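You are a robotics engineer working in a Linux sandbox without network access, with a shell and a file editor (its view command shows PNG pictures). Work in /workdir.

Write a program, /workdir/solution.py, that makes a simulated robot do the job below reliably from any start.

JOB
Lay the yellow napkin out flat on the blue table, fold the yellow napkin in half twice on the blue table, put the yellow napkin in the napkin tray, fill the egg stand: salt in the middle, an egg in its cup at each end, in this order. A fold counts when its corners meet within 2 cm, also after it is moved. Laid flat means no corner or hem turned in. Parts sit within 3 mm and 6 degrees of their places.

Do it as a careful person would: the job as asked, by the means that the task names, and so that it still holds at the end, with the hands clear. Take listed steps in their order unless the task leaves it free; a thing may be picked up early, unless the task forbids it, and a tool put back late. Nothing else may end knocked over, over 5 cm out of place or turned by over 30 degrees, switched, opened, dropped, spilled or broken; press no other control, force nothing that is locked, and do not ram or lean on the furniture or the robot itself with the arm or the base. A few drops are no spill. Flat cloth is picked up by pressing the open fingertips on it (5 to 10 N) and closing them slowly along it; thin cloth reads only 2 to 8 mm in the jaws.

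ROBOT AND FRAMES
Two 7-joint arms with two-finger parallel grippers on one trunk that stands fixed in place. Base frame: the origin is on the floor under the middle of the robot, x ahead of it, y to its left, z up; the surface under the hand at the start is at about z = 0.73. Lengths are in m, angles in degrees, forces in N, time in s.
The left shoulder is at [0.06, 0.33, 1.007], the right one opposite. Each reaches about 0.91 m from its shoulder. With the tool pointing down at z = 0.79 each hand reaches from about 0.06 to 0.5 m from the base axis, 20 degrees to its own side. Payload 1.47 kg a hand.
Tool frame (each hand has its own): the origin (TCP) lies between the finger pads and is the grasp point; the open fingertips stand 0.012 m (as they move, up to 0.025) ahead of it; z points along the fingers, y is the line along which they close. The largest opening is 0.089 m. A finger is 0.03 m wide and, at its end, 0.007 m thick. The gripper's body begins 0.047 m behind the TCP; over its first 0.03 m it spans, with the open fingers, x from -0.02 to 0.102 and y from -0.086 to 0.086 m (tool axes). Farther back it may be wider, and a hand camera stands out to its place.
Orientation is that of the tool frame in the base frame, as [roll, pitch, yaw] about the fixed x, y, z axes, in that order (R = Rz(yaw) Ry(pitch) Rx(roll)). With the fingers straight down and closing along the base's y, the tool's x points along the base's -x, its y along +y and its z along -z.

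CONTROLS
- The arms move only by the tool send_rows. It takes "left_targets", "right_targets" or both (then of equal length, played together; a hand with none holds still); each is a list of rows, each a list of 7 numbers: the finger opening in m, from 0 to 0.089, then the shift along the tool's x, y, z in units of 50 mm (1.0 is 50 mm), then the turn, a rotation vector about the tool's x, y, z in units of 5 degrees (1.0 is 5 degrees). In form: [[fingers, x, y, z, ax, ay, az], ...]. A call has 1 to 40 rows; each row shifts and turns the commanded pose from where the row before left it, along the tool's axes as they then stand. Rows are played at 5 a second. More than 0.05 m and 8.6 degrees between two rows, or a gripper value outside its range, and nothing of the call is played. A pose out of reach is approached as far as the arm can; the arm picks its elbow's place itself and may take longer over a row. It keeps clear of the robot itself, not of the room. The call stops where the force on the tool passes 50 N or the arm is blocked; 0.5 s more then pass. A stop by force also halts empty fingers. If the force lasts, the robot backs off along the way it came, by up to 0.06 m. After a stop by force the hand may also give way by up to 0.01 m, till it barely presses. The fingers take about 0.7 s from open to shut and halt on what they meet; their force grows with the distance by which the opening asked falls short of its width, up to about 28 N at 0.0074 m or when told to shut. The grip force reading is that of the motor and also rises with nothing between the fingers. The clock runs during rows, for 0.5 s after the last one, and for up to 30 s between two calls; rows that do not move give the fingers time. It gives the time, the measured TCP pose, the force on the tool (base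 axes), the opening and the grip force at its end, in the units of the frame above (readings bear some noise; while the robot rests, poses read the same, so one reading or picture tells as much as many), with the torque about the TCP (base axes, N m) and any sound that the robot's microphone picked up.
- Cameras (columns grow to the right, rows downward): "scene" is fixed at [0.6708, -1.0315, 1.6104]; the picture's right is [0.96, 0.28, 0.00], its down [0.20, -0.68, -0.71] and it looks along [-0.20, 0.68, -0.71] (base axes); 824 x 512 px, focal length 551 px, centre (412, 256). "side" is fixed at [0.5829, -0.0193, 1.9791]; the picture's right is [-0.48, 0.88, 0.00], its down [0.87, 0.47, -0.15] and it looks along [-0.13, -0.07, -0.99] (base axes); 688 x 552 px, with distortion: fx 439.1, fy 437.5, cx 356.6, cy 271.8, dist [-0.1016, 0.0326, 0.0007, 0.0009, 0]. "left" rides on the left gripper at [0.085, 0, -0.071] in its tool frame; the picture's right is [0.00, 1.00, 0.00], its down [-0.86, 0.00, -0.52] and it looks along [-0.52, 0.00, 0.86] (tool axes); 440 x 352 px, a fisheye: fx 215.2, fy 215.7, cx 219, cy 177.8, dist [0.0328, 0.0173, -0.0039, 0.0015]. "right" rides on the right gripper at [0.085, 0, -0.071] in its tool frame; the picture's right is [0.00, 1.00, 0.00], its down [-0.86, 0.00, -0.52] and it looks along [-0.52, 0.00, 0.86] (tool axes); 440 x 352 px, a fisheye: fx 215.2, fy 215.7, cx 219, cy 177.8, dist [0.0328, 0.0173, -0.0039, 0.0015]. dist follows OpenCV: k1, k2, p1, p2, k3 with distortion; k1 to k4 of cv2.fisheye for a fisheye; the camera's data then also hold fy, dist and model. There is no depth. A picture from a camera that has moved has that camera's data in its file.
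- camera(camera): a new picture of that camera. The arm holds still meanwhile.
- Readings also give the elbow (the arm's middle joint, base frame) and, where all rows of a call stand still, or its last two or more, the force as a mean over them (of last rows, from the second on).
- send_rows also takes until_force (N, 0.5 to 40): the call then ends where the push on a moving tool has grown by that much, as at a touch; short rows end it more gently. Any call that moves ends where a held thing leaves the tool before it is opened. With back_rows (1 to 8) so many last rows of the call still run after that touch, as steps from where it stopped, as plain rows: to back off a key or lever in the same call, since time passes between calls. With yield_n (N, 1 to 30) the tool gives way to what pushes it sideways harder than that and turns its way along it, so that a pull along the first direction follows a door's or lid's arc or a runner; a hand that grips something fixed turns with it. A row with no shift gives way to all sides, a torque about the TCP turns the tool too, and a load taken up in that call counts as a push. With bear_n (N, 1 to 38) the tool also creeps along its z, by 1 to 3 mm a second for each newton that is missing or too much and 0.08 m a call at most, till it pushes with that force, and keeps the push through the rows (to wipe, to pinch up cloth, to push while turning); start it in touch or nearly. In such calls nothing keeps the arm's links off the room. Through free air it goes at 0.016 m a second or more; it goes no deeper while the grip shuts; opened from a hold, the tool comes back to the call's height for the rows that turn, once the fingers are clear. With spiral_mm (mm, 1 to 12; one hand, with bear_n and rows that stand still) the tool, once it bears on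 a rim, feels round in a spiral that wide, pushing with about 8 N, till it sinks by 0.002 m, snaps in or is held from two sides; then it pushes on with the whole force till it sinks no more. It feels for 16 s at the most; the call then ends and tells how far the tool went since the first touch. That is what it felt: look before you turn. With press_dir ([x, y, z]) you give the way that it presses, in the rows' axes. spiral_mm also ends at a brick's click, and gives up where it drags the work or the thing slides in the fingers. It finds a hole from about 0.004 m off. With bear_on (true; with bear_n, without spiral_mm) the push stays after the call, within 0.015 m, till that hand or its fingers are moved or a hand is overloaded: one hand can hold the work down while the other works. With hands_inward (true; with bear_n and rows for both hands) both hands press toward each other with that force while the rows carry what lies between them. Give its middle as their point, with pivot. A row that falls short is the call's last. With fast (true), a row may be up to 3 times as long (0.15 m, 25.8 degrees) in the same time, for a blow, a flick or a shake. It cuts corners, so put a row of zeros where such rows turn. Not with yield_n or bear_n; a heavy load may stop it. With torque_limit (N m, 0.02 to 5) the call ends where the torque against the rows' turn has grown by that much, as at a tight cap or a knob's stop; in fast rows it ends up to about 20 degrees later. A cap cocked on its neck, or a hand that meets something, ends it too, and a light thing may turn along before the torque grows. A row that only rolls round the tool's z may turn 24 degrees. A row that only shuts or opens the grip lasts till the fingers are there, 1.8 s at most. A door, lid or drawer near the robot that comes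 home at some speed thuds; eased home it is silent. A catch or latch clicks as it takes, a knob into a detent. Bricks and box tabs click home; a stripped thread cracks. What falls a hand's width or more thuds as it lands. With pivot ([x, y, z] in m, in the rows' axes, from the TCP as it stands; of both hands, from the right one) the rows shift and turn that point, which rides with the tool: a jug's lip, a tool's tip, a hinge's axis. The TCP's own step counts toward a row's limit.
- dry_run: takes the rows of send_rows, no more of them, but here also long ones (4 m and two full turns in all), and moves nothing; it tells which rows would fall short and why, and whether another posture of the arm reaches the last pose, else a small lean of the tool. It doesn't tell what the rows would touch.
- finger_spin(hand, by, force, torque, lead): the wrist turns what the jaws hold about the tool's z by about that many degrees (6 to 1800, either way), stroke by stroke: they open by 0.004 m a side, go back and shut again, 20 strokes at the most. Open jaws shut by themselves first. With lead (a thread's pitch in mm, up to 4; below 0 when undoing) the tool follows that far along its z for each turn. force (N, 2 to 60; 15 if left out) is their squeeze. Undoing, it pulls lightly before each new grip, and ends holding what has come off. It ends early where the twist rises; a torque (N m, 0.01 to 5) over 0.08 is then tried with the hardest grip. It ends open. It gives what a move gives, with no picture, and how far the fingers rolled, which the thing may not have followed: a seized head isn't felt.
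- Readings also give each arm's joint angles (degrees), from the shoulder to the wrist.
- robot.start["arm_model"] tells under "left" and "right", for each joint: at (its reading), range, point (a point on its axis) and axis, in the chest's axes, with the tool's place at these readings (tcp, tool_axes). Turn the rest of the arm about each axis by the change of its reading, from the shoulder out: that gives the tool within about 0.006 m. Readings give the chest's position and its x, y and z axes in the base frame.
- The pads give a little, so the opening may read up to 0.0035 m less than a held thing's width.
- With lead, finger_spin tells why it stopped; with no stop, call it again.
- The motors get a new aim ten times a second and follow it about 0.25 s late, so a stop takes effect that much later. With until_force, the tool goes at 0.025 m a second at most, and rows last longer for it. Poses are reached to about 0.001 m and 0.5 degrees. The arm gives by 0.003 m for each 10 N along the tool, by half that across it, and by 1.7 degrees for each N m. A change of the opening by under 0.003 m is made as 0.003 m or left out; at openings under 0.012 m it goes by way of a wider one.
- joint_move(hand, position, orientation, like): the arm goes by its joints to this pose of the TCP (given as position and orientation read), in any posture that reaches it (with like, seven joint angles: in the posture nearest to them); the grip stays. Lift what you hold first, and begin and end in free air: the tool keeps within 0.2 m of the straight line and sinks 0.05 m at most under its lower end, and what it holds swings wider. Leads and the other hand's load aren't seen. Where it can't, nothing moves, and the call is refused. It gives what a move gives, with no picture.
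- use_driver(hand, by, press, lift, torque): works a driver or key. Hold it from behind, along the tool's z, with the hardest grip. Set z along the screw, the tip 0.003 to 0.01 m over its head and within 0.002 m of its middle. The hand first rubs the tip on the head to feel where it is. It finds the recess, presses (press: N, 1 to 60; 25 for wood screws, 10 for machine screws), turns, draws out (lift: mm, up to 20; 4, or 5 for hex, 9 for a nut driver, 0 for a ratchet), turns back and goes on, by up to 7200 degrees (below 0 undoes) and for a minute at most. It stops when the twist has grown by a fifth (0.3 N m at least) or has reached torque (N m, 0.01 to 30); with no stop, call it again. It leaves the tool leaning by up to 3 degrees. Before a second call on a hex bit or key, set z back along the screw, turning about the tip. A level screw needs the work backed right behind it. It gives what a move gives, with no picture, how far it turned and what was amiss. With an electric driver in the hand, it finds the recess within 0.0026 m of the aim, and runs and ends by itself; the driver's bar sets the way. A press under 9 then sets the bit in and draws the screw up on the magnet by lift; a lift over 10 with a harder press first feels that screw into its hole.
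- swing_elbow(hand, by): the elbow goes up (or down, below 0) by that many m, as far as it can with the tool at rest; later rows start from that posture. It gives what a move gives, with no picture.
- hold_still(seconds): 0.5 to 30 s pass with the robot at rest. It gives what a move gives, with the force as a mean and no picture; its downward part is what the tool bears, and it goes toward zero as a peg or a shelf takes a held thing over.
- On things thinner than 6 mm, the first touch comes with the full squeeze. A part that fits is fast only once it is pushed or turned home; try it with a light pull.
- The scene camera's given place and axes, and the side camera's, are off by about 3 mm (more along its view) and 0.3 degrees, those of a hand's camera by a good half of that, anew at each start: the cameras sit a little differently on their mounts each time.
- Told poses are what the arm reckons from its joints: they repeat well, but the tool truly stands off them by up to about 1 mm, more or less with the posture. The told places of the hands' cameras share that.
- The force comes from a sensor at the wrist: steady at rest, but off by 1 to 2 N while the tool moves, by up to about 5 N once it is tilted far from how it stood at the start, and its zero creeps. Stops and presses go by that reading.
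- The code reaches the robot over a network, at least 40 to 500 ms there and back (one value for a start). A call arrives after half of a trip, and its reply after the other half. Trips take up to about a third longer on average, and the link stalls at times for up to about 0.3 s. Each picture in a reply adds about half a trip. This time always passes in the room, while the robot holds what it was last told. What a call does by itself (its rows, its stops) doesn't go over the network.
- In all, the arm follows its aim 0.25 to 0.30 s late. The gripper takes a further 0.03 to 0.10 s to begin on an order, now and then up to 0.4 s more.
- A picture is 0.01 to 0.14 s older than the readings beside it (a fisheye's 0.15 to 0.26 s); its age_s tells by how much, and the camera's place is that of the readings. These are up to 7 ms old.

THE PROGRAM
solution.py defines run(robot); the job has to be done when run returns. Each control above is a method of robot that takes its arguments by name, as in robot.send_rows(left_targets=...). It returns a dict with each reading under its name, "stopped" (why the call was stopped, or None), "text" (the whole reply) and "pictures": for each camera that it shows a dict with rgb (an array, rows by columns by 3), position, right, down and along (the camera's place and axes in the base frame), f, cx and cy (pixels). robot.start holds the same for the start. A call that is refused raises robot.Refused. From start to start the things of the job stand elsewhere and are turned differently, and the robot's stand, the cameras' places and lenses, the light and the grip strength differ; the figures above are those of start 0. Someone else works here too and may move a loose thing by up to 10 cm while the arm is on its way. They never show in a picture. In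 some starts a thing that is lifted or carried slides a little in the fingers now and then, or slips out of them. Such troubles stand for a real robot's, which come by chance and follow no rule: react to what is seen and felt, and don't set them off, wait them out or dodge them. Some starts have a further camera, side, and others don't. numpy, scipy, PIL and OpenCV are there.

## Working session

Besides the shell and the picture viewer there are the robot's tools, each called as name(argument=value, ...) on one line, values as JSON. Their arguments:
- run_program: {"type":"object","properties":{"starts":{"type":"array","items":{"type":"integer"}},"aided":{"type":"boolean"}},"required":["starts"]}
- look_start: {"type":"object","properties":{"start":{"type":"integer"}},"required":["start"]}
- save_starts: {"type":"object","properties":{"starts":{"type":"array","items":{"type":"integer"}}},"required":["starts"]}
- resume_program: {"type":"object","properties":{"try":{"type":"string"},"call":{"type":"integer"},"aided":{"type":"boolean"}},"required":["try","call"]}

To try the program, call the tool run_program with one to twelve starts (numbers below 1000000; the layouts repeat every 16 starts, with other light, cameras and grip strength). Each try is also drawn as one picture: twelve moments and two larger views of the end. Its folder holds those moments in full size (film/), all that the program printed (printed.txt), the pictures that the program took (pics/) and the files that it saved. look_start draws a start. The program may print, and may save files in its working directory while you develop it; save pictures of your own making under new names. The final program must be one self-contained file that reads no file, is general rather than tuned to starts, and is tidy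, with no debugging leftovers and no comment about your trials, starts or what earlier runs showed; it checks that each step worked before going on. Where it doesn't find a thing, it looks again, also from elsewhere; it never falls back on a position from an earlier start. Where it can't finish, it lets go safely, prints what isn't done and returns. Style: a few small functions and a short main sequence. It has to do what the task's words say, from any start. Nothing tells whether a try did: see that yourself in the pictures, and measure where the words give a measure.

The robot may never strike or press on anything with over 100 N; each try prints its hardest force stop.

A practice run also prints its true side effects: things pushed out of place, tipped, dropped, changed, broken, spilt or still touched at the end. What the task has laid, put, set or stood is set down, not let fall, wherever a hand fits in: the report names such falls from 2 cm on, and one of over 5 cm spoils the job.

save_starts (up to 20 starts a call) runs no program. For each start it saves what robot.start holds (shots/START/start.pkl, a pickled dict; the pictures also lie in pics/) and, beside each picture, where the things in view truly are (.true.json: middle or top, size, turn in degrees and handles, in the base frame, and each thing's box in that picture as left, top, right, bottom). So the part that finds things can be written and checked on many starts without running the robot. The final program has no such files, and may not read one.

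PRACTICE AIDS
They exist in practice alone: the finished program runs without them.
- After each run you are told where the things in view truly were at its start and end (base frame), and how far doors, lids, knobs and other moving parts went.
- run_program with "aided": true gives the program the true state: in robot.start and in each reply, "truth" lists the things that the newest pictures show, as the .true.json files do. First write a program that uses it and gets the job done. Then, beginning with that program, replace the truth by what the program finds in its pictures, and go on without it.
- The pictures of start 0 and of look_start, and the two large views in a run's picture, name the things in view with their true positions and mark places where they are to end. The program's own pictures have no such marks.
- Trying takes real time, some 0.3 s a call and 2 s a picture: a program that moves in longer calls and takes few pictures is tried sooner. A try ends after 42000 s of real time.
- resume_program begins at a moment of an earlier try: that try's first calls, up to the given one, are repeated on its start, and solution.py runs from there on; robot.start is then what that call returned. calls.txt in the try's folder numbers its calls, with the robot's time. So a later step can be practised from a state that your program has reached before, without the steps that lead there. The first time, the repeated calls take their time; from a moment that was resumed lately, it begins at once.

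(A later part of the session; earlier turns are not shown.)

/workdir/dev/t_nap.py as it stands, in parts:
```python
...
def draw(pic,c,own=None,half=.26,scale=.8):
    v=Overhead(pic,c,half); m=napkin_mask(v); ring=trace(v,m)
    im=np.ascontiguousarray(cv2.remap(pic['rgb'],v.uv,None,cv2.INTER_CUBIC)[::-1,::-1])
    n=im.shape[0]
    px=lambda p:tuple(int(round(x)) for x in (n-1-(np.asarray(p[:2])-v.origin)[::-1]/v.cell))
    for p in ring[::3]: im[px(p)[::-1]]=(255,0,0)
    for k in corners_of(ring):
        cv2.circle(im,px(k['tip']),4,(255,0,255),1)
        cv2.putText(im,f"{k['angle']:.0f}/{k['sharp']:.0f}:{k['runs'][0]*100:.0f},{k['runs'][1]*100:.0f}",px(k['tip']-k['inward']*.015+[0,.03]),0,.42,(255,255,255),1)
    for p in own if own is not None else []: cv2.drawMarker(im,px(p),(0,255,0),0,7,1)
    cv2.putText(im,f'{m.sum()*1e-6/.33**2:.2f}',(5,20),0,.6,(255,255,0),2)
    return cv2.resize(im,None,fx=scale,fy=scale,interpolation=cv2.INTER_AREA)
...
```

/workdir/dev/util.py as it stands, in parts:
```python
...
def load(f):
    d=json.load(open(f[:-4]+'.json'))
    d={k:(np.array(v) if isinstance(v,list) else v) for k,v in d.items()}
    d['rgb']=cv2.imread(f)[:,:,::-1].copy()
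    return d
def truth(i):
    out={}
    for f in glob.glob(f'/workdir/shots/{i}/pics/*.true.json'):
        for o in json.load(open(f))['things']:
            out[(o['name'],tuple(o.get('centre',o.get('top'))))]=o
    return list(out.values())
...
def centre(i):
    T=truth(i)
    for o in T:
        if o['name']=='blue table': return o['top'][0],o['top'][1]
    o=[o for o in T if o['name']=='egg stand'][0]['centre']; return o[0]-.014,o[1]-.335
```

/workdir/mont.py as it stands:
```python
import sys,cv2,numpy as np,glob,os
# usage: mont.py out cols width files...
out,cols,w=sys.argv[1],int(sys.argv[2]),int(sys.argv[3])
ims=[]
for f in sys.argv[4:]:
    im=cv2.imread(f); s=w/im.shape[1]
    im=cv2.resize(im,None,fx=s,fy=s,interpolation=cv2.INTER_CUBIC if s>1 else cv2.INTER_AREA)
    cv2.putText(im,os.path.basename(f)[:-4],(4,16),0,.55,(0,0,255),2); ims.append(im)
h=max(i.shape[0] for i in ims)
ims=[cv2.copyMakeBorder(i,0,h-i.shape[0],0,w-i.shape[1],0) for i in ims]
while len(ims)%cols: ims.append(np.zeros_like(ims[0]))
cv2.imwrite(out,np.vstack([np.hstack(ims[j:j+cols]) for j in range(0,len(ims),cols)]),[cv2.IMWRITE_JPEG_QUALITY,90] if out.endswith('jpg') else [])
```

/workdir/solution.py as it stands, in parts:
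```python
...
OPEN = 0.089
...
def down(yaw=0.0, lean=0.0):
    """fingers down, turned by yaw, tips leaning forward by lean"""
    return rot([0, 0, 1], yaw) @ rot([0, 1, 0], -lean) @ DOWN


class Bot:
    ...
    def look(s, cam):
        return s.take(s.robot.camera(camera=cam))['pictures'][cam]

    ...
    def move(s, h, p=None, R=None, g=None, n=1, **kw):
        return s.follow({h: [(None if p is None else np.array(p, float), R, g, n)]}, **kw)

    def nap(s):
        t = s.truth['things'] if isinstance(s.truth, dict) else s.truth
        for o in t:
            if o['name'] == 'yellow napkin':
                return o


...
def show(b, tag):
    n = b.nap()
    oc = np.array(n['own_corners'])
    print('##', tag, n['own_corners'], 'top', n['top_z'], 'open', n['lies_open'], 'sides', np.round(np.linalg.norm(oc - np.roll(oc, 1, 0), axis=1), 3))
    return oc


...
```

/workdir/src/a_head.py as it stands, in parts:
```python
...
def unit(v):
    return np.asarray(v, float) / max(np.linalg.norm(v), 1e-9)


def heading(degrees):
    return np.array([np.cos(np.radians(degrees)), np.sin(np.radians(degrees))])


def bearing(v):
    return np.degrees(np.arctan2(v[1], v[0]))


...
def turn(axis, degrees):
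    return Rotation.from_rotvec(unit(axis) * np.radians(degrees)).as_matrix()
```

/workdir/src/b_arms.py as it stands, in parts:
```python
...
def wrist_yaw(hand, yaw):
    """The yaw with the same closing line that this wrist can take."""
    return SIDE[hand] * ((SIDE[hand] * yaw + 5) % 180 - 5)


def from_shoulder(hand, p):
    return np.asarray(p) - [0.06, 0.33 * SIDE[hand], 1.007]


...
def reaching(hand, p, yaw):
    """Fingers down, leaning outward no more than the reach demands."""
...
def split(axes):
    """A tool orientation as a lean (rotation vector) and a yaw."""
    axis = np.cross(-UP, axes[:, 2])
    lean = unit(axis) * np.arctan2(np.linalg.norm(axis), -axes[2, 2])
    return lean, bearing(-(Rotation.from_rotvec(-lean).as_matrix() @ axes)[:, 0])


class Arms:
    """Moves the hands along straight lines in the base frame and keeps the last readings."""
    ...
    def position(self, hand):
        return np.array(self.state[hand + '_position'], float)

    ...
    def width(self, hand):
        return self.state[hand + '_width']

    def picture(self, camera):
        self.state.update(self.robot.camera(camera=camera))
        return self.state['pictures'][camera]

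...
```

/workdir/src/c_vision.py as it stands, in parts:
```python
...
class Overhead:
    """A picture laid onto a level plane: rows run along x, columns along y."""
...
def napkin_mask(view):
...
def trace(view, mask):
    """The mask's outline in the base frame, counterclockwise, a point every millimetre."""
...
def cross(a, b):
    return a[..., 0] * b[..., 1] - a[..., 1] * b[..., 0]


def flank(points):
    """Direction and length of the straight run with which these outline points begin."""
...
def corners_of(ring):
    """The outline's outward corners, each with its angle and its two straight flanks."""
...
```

View /workdir/v/m.jpg

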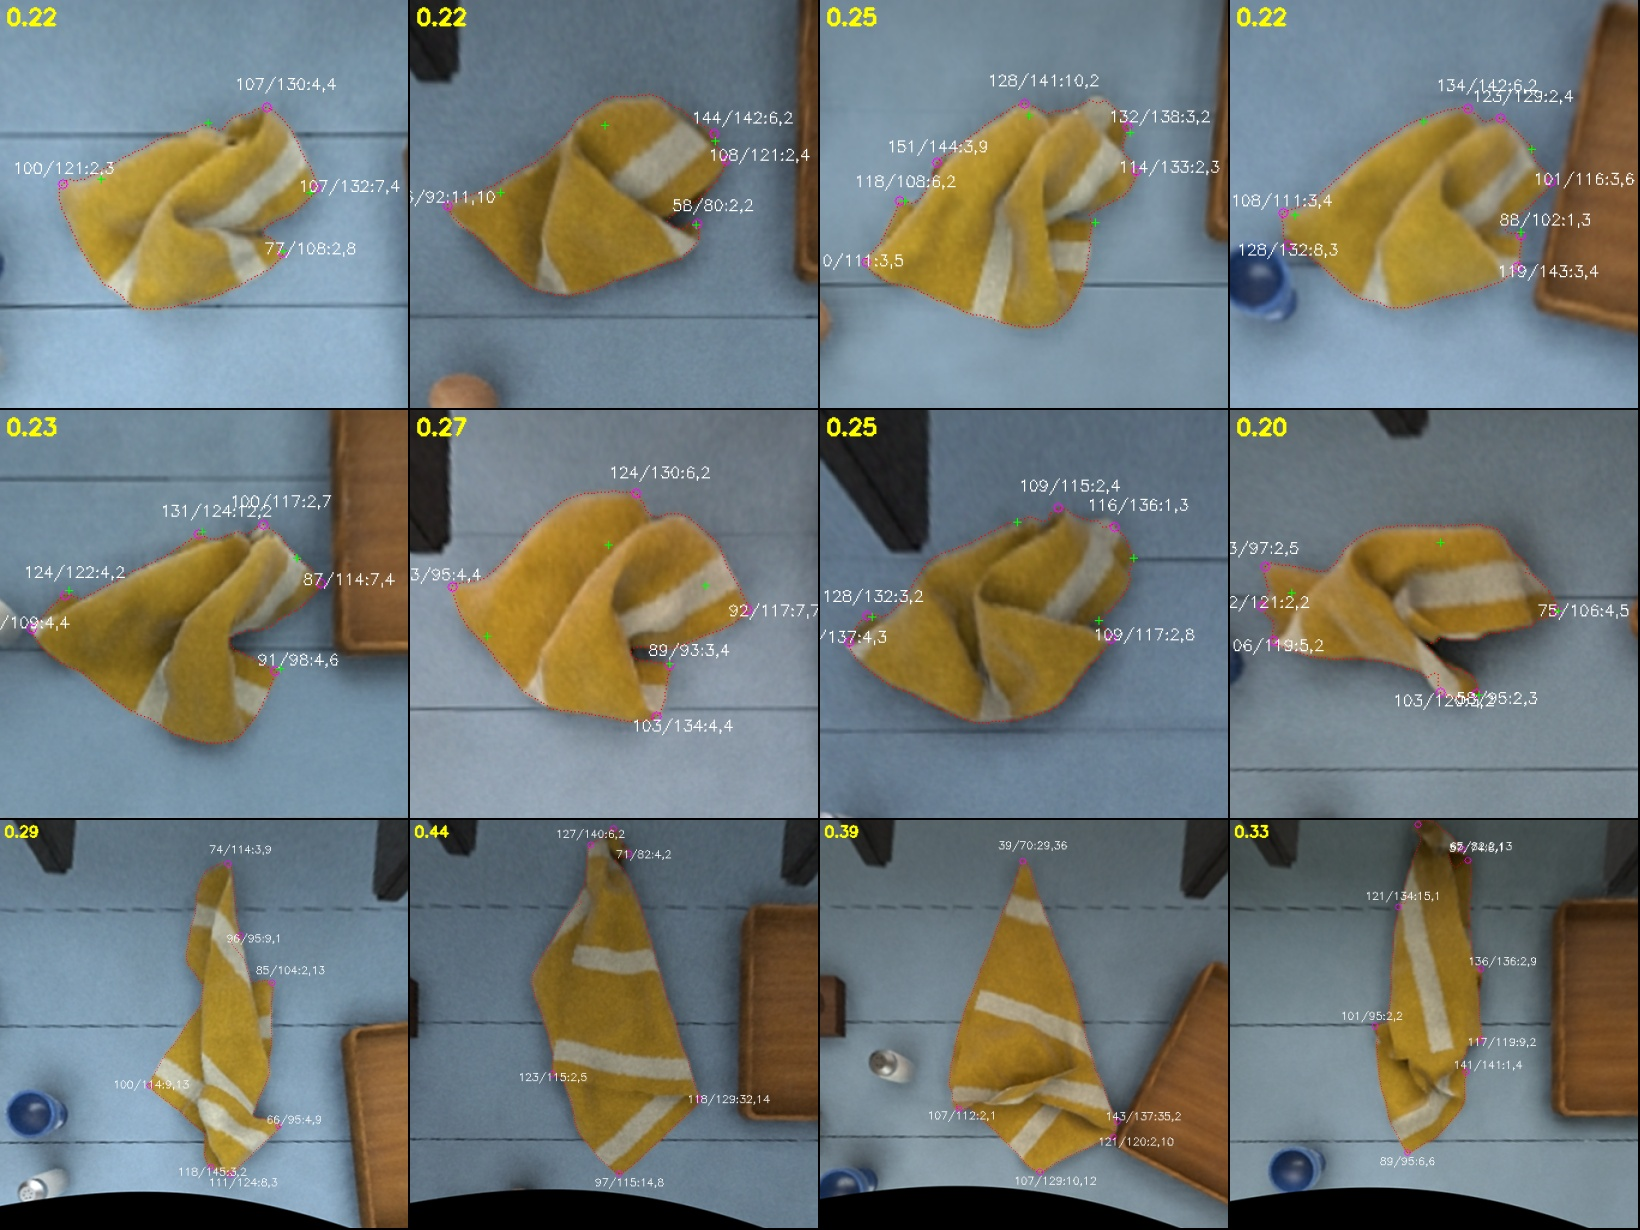

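```bash
cd /workdir/src; cat > d_truth.py <<'E'

# ---------------------------------------------------------------- things (truth stand-in)

def box(centre, size, yaw):
    a, b = heading(yaw) * size[0] / 2, heading(yaw + 90) * size[1] / 2
    return np.asarray(centre[:2]) + np.array([a + b, b - a, -a - b, a - b])


def survey(arms):
    arms.move({'left': ((0.33, 0.22, 1.10), down(0), OPEN), 'right': ((0.33, -0.28, 1.10), down(0), OPEN)})
    seen = {}
    for cam in ('left', 'right', 'scene'):
        arms.picture(cam)
        for o in things(arms):
            seen[(o['name'], *np.round(o.get('centre', o.get('top')), 2))] = o
    by = lambda n: [o for o in seen.values() if o['name'] == n]
    t = by('blue table')[0]['top']
    scene = dict(front=t[0] - 0.281, left=t[1] + 0.51)
    for k, n in (('tray', 'napkin tray'), ('stand', 'egg stand'), ('holder', 'pulp egg holder')):
        o = by(n)[0]
        scene[k] = box(o['centre'], o['size'], o['yaw'])
    scene['things'] = [dict(kind=k, xy=np.array(o['centre'][:2]), foot=o['foot_top_z'][0], tilt=o['tilt'], yaw=o['yaw'])
                       for k, n in (('cup', 'egg cup'), ('egg', 'boiled egg'), ('salt', 'salt shaker')) for o in by(n)]
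    return scene


def things(arms):
    t = arms.state.get('truth') or []
    return t['things'] if isinstance(t, dict) else t

E
cat > e_place.py <<'E'

# ---------------------------------------------------------------- room on the table

RADIUS = {'cup': 0.025, 'egg': 0.021, 'salt': 0.0155}
GRASP_HEIGHT = {'cup': 0.054, 'egg': 0.040, 'salt': 0.052}      # of the TCP over the thing's foot
CLEAR = 0.90                                                     # TCP height that passes over everything


def gap(polygon, points):
    """Distance of points from a convex counterclockwise polygon; below 0 inside it."""
    edges = np.roll(polygon, -1, 0) - polygon
    offsets = np.asarray(points)[..., None, :] - polygon
    share = np.clip((offsets * edges).sum(-1) / (edges ** 2).sum(-1), 0, 1)
    distance = np.linalg.norm(offsets - share[..., None] * edges, axis=-1).min(-1)
    return np.where((cross(edges, offsets) > 0).all(-1), -distance, distance)


def between(a, b):
    return min(gap(a, b).min(), gap(b, a).min())


class Patch:
    """A square of table for the napkin, with its own axes: away from the robot, and to the left."""

    def __init__(self, centre, yaw):
        self.centre, self.yaw = np.asarray(centre), yaw
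        self.away, self.left = heading(yaw), heading(yaw + 90)
        self.corners = box(centre, (CLOTH, CLOTH), yaw)

    def point(self, away, left):
        return self.centre + away * self.away + left * self.left


def choose_patch(scene):
    def merit(patch):
        room = min(between(patch.corners, scene[k]) for k in ('tray', 'stand', 'holder'))
        edge = patch.corners[:, 0].min() - scene['front']
        crowd = sum(gap(patch.corners, t['xy']) < 0.06 for t in scene['things'])
        far = max(0, patch.corners[:, 0].max() - 0.68)
        return min(room, 0.02) + 0.2 * min(room, 0.05) + min(edge, 0.02) - 0.002 * crowd - 0.15 * far - 0.0002 * abs(patch.yaw)
    return max((Patch((scene['front'] + x, scene['left'] - y), yaw) for x in np.arange(0.175, 0.28, 0.01)
                for y in np.arange(0.36, 0.58, 0.005) for yaw in range(-16, 17, 4)), key=merit)


def clearance(scene, points, skip=None):
    """Free room around these points."""
    points = np.asarray(points)
    return np.min([gap(scene[k], points) for k in ('tray', 'stand', 'holder')] +
                  [np.linalg.norm(points - t['xy'], axis=-1) - RADIUS[t['kind']]
                   for t in scene['things'] if t is not skip], 0)


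def grasp_yaw(scene, thing, xy, hand='left'):
    """The yaw at which the open fingers have the most room around this place."""
    def room(yaw):
        reach = RADIUS[thing['kind']] + 0.016
        fingers = [xy + heading(yaw + 90) * a + heading(yaw) * b for a in (-reach, reach) for b in (-0.015, 0, 0.015)]
        others = [np.linalg.norm(np.array(fingers) - t['xy'], axis=1).min() - RADIUS[t['kind']]
                  for t in scene['things'] if t is not thing]
        body = box(xy - heading(yaw) * 0.03, (0.15, 0.17), yaw)
        return min(0.02, *others, scene['left'] + 0.03 - body[:, 1].max()) - 0.00002 * abs(yaw - 45)
    return max(range(0, 131, 10), key=room)


def pick(arms, scene, thing):
    xy, size = thing['xy'], 2 * RADIUS[thing['kind']]
    p = at(xy, thing['foot'] + GRASP_HEIGHT[thing['kind']])
    axes = reaching('left', p, grasp_yaw(scene, thing, xy))
    arms.move({'left': (at(xy, CLEAR), axes, size + 0.022)}, {'left': (p + UP * 0.04,)}, {'left': (p,), 'step': 0.02},
              {'left': (), 'rows': 1})
    arms.move({'left': (None, None, size - 0.004)})
    log('picked', thing['kind'], arms.width('left'), arms.state['left_grasp_force'])


def set_down(arms, scene, thing, xy, foot):
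    p = at(xy, foot + GRASP_HEIGHT[thing['kind']])
    axes = reaching('left', p, grasp_yaw(scene, thing, xy))
    arms.move({'left': (at(arms.position('left'), 0.86),)}, {'left': (at(xy, 0.86), axes)}, {'left': (p + UP * 0.012,), 'step': 0.03})
    why = arms.move({'left': (p - UP * 0.004,)}, step=0.003, until_force=3)
    log('set', why, arms.position('left') - p, arms.state['left_force'])
    arms.move({'left': (None, None, 2 * RADIUS[thing['kind']] + 0.015)}, {'left': (at(xy, CLEAR),)})
    thing.update(xy=np.asarray(xy), foot=foot)


def clear_patch(arms, scene, patch):
    """Sets aside what stands in the napkin's way: eggs in their holder, the rest on free table."""
    for thing in scene['things']:
        if gap(patch.corners, thing['xy']) > 0.06 or thing['foot'] > TABLE + 0.002:
            continue
        if thing['kind'] == 'egg':
            holder = scene['holder']
            spots = [holder.mean(0) + way * 0.037 * unit(holder[0] - holder[1]) for way in (1, -1)]
            spot = max(spots, key=lambda s: min(np.linalg.norm(s - t['xy']) for t in scene['things'] if t is not thing))
            foot = TABLE + 0.004
        else:
            grid = np.mgrid[scene['front'] + 0.04:0.72:0.01, patch.centre[1]:scene['left'] - 0.06:0.01].reshape(2, -1).T
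            merit = np.minimum(np.minimum(clearance(scene, grid, thing), gap(patch.corners, grid) - 0.03), 0.06)
            spot, foot = grid[np.argmax(merit - 0.01 * grid[:, 0])], TABLE
        pick(arms, scene, thing)
        set_down(arms, scene, thing, spot, foot)

E
cat > f_cloth.py <<'E'

# ---------------------------------------------------------------- napkin

def parked(hand):
    return (0.30, 0.30 * SIDE[hand], 1.08), down(0), OPEN


def eye(hand, xy, height):
    """The pose from which this hand's camera looks down on a place, clear of its own fingers."""
    axes = turn([0, 1, 0], 8) @ down(0)
    return at(xy, TABLE + height) - [0.07, 0, 0] - axes @ [0.085, 0, -0.071], axes, OPEN


def view_napkin(arms, xy, hand='right'):
    other = HANDS[hand == 'left']
    arms.move({hand: eye(hand, xy, 0.36), other: parked(other)}, {'rows': 1})
    view = Overhead(arms.picture(hand), xy, 0.30)
    mask = napkin_mask(view)
    ring = trace(view, mask)
    note(arms, view, ring)
    return ring


def pinch(arms, grips):
    """Pinches the cloth off the table; grips maps hands to (place, yaw)."""
    poses = {h: (at(xy, TABLE + TIPS + 0.003), reaching(h, at(xy, TABLE + TIPS), yaw)) for h, (xy, yaw) in grips.items()}
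    arms.move({h: (at(p, CLEAR), axes, 0.04) for h, (p, axes) in poses.items()},
              {h: (p + UP * 0.02,) for h, (p, axes) in poses.items()},
              {'step': 0.008, **{h: (p,) for h, (p, axes) in poses.items()}})
    arms.move({'rows': 4, **{h: () for h in grips}}, {'rows': 4, **{h: (None, None, 0.0) for h in grips}}, bear_n=6)
    log('pinch', [(h, np.round(arms.position(h), 3).tolist(), round(np.degrees(np.linalg.norm(split(arms.axes(h))[0]))), round(grips[h][1]), arms.width(h), arms.state[h + '_force']) for h in grips])


def let_go(arms, hands):
    arms.move({h: (None, None, 0.035) for h in hands}, {h: (arms.position(h) + UP * 0.03,) for h in hands},
              {h: (at(arms.position(h), CLEAR),) for h in hands})


def trail_out(arms, patch, xy, inward):
    """Hangs the napkin from one point and trails it along the patch's diagonal."""
    hand = 'left' if np.linalg.norm(from_shoulder('right', at(xy, 1.0))) > 0.66 else 'right'
    side = SIDE[hand]
    yaw = wrist_yaw(hand, bearing(inward))
    arms.move({HANDS[hand == 'left']: parked(HANDS[hand == 'left'])})
    pinch(arms, {hand: (xy, yaw)})
    start, end = at(patch.point(-0.13, -side * 0.13), 1.21), at(patch.point(0.16, side * 0.15), TABLE + TIPS + 0.012)
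    lifted = at((xy + patch.centre) / 2, 1.0)
    why = arms.move({hand: (lifted, reaching(hand, lifted, yaw))}, {hand: (start, reaching(hand, start, side * 45))}, {'rows': 3})
    arms.picture('scene')
    log('hung', why, arms.width(hand), napkin(arms))
    why = arms.move({hand: (end, reaching(hand, end, side * 45))}, step=0.035)
    log('trailed', why, arms.position(hand) - end)
    let_go(arms, [hand])


def poses_along(middle, z, line, span):
    """Both hands on a line, jaws closing across it."""
    places = {h: at(middle + SIDE[h] * line * span / 2, z) for h in HANDS}
    return {h: (p, reaching(h, p, bearing(line) - 90 + SIDE[h] * 90)) for h, p in places.items()}


def spread(arms, places, middle, yaw, hang):
    """Lifts the napkin by two places, draws it taut and lays it down moving along yaw, the hands ending about middle."""
    right, left = sorted(places, key=lambda p: p[1])
    span, slant = np.linalg.norm(left - right), bearing(left - right) - 90
    pinch(arms, {'left': (left, slant + 90), 'right': (right, slant - 90)})
    line, start = heading(yaw + 90), middle - heading(yaw) * (hang + 0.02)
    top = TABLE + TIPS + 0.35
    why = arms.move(poses_along((left + right) / 2, 0.88, unit(left - right), span - 0.01), poses_along(start, top, line, span - 0.01), step=0.04)
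    log('lifted', why, [arms.width(h) for h in HANDS])
    why = arms.move(poses_along(start, top, line, 0.46), step=0.005, until_force=3)
    span = np.linalg.norm(arms.position('left') - arms.position('right'))
    log('stretched', why, span, [arms.width(h) for h in HANDS], [arms.state[h + '_force'] for h in HANDS])
    arms.picture('scene')
    log('hung', napkin(arms))
    span -= 0.008
    why = arms.move(poses_along(start, TABLE + TIPS + hang + 0.005, line, span), {'rows': 2},
                    poses_along(middle, TABLE + TIPS + 0.006, line, span), step=0.03)
    log('laid', why, [arms.state[h + '_force'] for h in HANDS])
    let_go(arms, HANDS)


def full_hem(ring, corners):
    """Two square corners with a whole straight hem between them, if the outline has such."""
    def flaw(a, b):
        run = np.roll(ring, -a['index'], 0)[:(b['index'] - a['index']) % len(ring)]
        chord = b['tip'] - a['tip']
        bulge = np.abs(cross(run - a['tip'], unit(chord))).max()
        return max(abs(np.linalg.norm(chord) - CLOTH + 0.015) / 0.035, bulge / 0.03,
                   abs(a['angle'] - 90) / 22, abs(b['angle'] - 90) / 22)
    hems = [(flaw(a, b) + 2 * (a['tip'][0] + b['tip'][0]), a, b) for a, b in itertools.permutations(corners, 2) if flaw(a, b) < 1]
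    return min(hems, key=lambda hem: hem[0])[1:] if hems else None


def lay_out(arms, patch, xy):
    last = None
    for attempt in range(5):
        ring = view_napkin(arms, xy)
        xy = patch.centre
        corners = corners_of(ring)
        area = cv2.contourArea(ring.astype(np.float32)) / CLOTH ** 2
        hem = full_hem(ring, corners)
        a, b = max(itertools.combinations(ring[::4], 2), key=lambda ends: np.linalg.norm(ends[0] - ends[1]))
        log('state', attempt, 'area', area, 'length', np.linalg.norm(a - b), 'hem', bool(hem))
        if area > 0.9 and last == 'hem':
            return
        if hem:
            spread(arms, [c['tip'] + 0.012 * c['inward'] for c in hem], patch.point(CLOTH / 2 - 0.01, 0), patch.yaw, CLOTH - 0.01)
            last = 'hem'
        elif last == 'trail' and np.linalg.norm(a - b) > 0.33:
            tail, tip = sorted((a, b), key=lambda p: p[0])
            side = np.sign(tip[1] - tail[1])
            i = np.argmin(np.linalg.norm(ring - tail, axis=1))
            way = max((1, -1), key=lambda w: flank(np.roll(ring, -i - (w < 0), 0)[::w][:200])[1])
            j = (i + way * 85) % len(ring)
            along = unit(ring[(j + 8) % len(ring)] - ring[j - 8])
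            places = [tip + 0.018 * unit(tail - tip), ring[j] + 0.008 * np.array([-along[1], along[0]])]
            spread(arms, places, patch.point(0.04, 0), patch.yaw - side * 37, 0.27)
            last = 'slant'
        else:
            middle = ring.mean(0)
            tip = min((a, b), key=lambda p: p[0]) if last else max(ring, key=lambda p: np.linalg.norm(p - middle) + 0.3 * (p - middle)[1])
            inward = unit(middle - tip)
            trail_out(arms, patch, tip + 0.012 * inward, heading(bearing(inward) + 90))
            last = 'trail'
    view_napkin(arms, xy)

E
cat > z_main.py <<'E'

def run(robot):
    arms = Arms(robot)
    ARMS.append(arms)
    scene = survey(arms)
    patch = choose_patch(scene)
    log('patch', patch.centre, patch.yaw, [round(float(between(patch.corners, scene[k])), 3) for k in ('tray', 'stand', 'holder')])
    xy = np.array(napkin(arms)['centre'][:2])
    clear_patch(arms, scene, patch)
    lay_out(arms, patch, xy)
E
cat > y_debug.py <<'E'

# ---- debugging
ARMS = []
NOTES = [0]


def log(*items):
    def short(v):
        if isinstance(v, (float, np.floating)):
            return f'{v:.3f}'
        if isinstance(v, np.ndarray):
            return str(np.round(v, 4).tolist())
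        if isinstance(v, dict) and 'own_corners' in v:
            return f"own={v['own_corners']} top={v['top_z']} open={v['lies_open']}"
        return str(v)[:160] if isinstance(v, str) else str(v)
    with open('log.txt', 'a') as f:
        f.write(f"{ARMS[0].state['time']:6.1f} " + ' '.join(short(v) for v in items) + '\n')


def napkin(arms):
    t = arms.state.get('truth') or []
    found = [o for o in (t['things'] if isinstance(t, dict) else t) if o['name'] == 'yellow napkin']
    return found[0] if found else None


def note(arms, view, ring):
    pic = [p for p in arms.state['pictures'].values()][-1]
    im = np.ascontiguousarray(cv2.remap(pic['rgb'], view.uv, None, cv2.INTER_CUBIC)[::-1, ::-1, ::-1])
    px = lambda p: tuple(int(round(x)) for x in (np.array(im.shape[1::-1]) - 1 - (np.asarray(p[:2]) - view.origin)[::-1] / view.cell))
    for p in ring[::3]:
        cv2.circle(im, px(p), 0, (0, 0, 255))
    for k in corners_of(ring):
        cv2.putText(im, f"{k['angle']:.0f}", px(k['tip'] - k['inward'] * .015 + [0, .01]), 0, .5, (255, 255, 255), 1)
    n = napkin(arms)
    for p in n['own_corners'] if n else []:
        cv2.drawMarker(im, px(p), (0, 255, 0), 0, 9, 2)
    cv2.putText(im, f"t={arms.state['time']:.0f} a={cv2.contourArea(ring.astype(np.float32)) / CLOTH ** 2:.2f}", (5, 25), 0, .8, (0, 255, 255), 2)
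    NOTES[0] += 1
    cv2.imwrite(f'nap_{NOTES[0]:02d}.png', im)
    log('view', NOTES[0], n)

E
cat > ../build.sh <<'E'
cd /workdir; cat src/[a-z]_*.py > solution.py; python3 -c "import solution"
E
sh ../build.sh; cd ../dev; cat > fake.py <<'E'
"""kinematic stand-in for syntax checks"""
import numpy as np,pickle,sys
from scipy.spatial.transform import Rotation as R
from util import truth,load
class Fake:
    class Refused(Exception): pass
    def __init__(s,i,pics=None):
        s.start=pickle.load(open(f'/workdir/shots/{i}/start.pkl','rb')); s.start['truth']=truth(i); s.r=dict(s.start); s.pics=pics or {}
    def send_rows(s,**k):
        n=0
        for h in('left','right'):
            rows=k.get(h+'_targets')
            if not rows: continue
            assert len(rows)<=40; n=len(rows)
            p=np.array(s.r[h+'_position']); A=R.from_euler('xyz',s.r[h+'_orientation'],degrees=True)
            for w in rows:
                assert np.linalg.norm(w[1:4])<=1.0001 and np.linalg.norm(w[4:])*5<=8.6 and 0<=w[0]<=.089,w
                p=p+A.apply(np.array(w[1:4])*.05); A=A*R.from_rotvec(np.array(w[4:])*5,degrees=True)
            s.r[h+'_position']=p.tolist(); s.r[h+'_orientation']=A.as_euler('xyz',degrees=True).tolist(); s.r[h+'_width']=max(.002,w[0])
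        s.r['time']+=.2*n+.6
        return dict(s.r)
    def camera(s,camera):
        s.r['time']+=.4
        r=dict(s.r); r['pictures']={camera:(s.pics[camera].pop(0) if s.pics.get(camera) else dict(s.start['pictures'][camera]))}; return r
E
python3 - <<'E'
import sys,time; sys.path.insert(0,'..')
import solution as S, numpy as np
from fake import *
import os
for i in (0,2,5):
    S.ARMS.clear()
    f=Fake(i); k=load(f'../runs/003_start{i}/pics/018_right.png')
    f.pics={'right':[dict(f.start['pictures']['right'])]*2+[k]}
    t=time.time(); S.run(f); print(time.time()-t)
os.system('cut -c1-170 log.txt | grep -E "patch|state|picked|pinch" | head -24; rm log.txt nap_*')
E
```

```text
   2.6 patch [0.455, -0.19] 0 [0.046, 0.049, 0.069]
   6.8 picked cup 0.046 0.000
  16.8 picked salt 0.027 0.000
  26.2 state 0 area 0.214 length 0.214 hem False
  31.8 pinch [('right', [0.499, -0.131, 0.759], 0, -7, 0.002, [0.0, 0.0, 0.0])]
  44.2 state 1 area 0.282 length 0.382 hem True
  52.2 pinch [('left', [0.477, -0.184, 0.759], 0, 163, 0.002, [0.0, 0.0, 0.0]), ('right', [0.736, -0.263, 0.759], 0, -17, 0.002, [0.0, 0.0, 0.0])]
  70.8 state 2 area 0.214 length 0.214 hem False
  76.2 pinch [('right', [0.492, -0.131, 0.759], 0, -3, 0.002, [0.0, 0.0, 0.0])]
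  88.6 state 3 area 0.214 length 0.214 hem False
  94.0 pinch [('right', [0.492, -0.131, 0.759], 0, -3, 0.002, [0.0, 0.0, 0.0])]
 106.4 state 4 area 0.214 length 0.214 hem False
 111.8 pinch [('right', [0.492, -0.131, 0.759], 0, -3, 0.002, [0.0, 0.0, 0.0])]
   2.6 patch [0.515, -0.07] 0 [0.028, 0.029, 0.061]
   6.6 picked egg 0.038 0.200
  15.4 picked salt 0.027 0.200
  23.8 state 0 area 0.213 length 0.235 hem False
  29.4 pinch [('right', [0.55, 0.01, 0.759], 0, 3, 0.002, [0.0, 0.0, 0.0])]
  41.8 state 1 area 0.433 length 0.399 hem False
  50.0 pinch [('left', [0.796, -0.089, 0.759], 44, 16, 0.002, [0.0, 0.0, 0.0]), ('right', [0.478, -0.181, 0.759], 0, -164, 0.002, [0.0, 0.0, 0.0])]
  68.6 state 2 area 0.213 length 0.235 hem False
  74.0 pinch [('right', [0.55, 0.01, 0.759], 0, 3, 0.002, [0.0, 0.0, 0.0])]
  86.4 state 3 area 0.213 length 0.235 hem False
  91.8 pinch [('right', [0.55, 0.01, 0.759], 0, 3, 0.002, [0.0, 0.0, 0.0])]
4.2718424797058105
5.1945202350616455
3.6599056720733643
```

```bash
cd /workdir; sed -i 's/side \* 45/side * 135/g' src/f_cloth.py; sh build.sh
```

```text
(no output)
```

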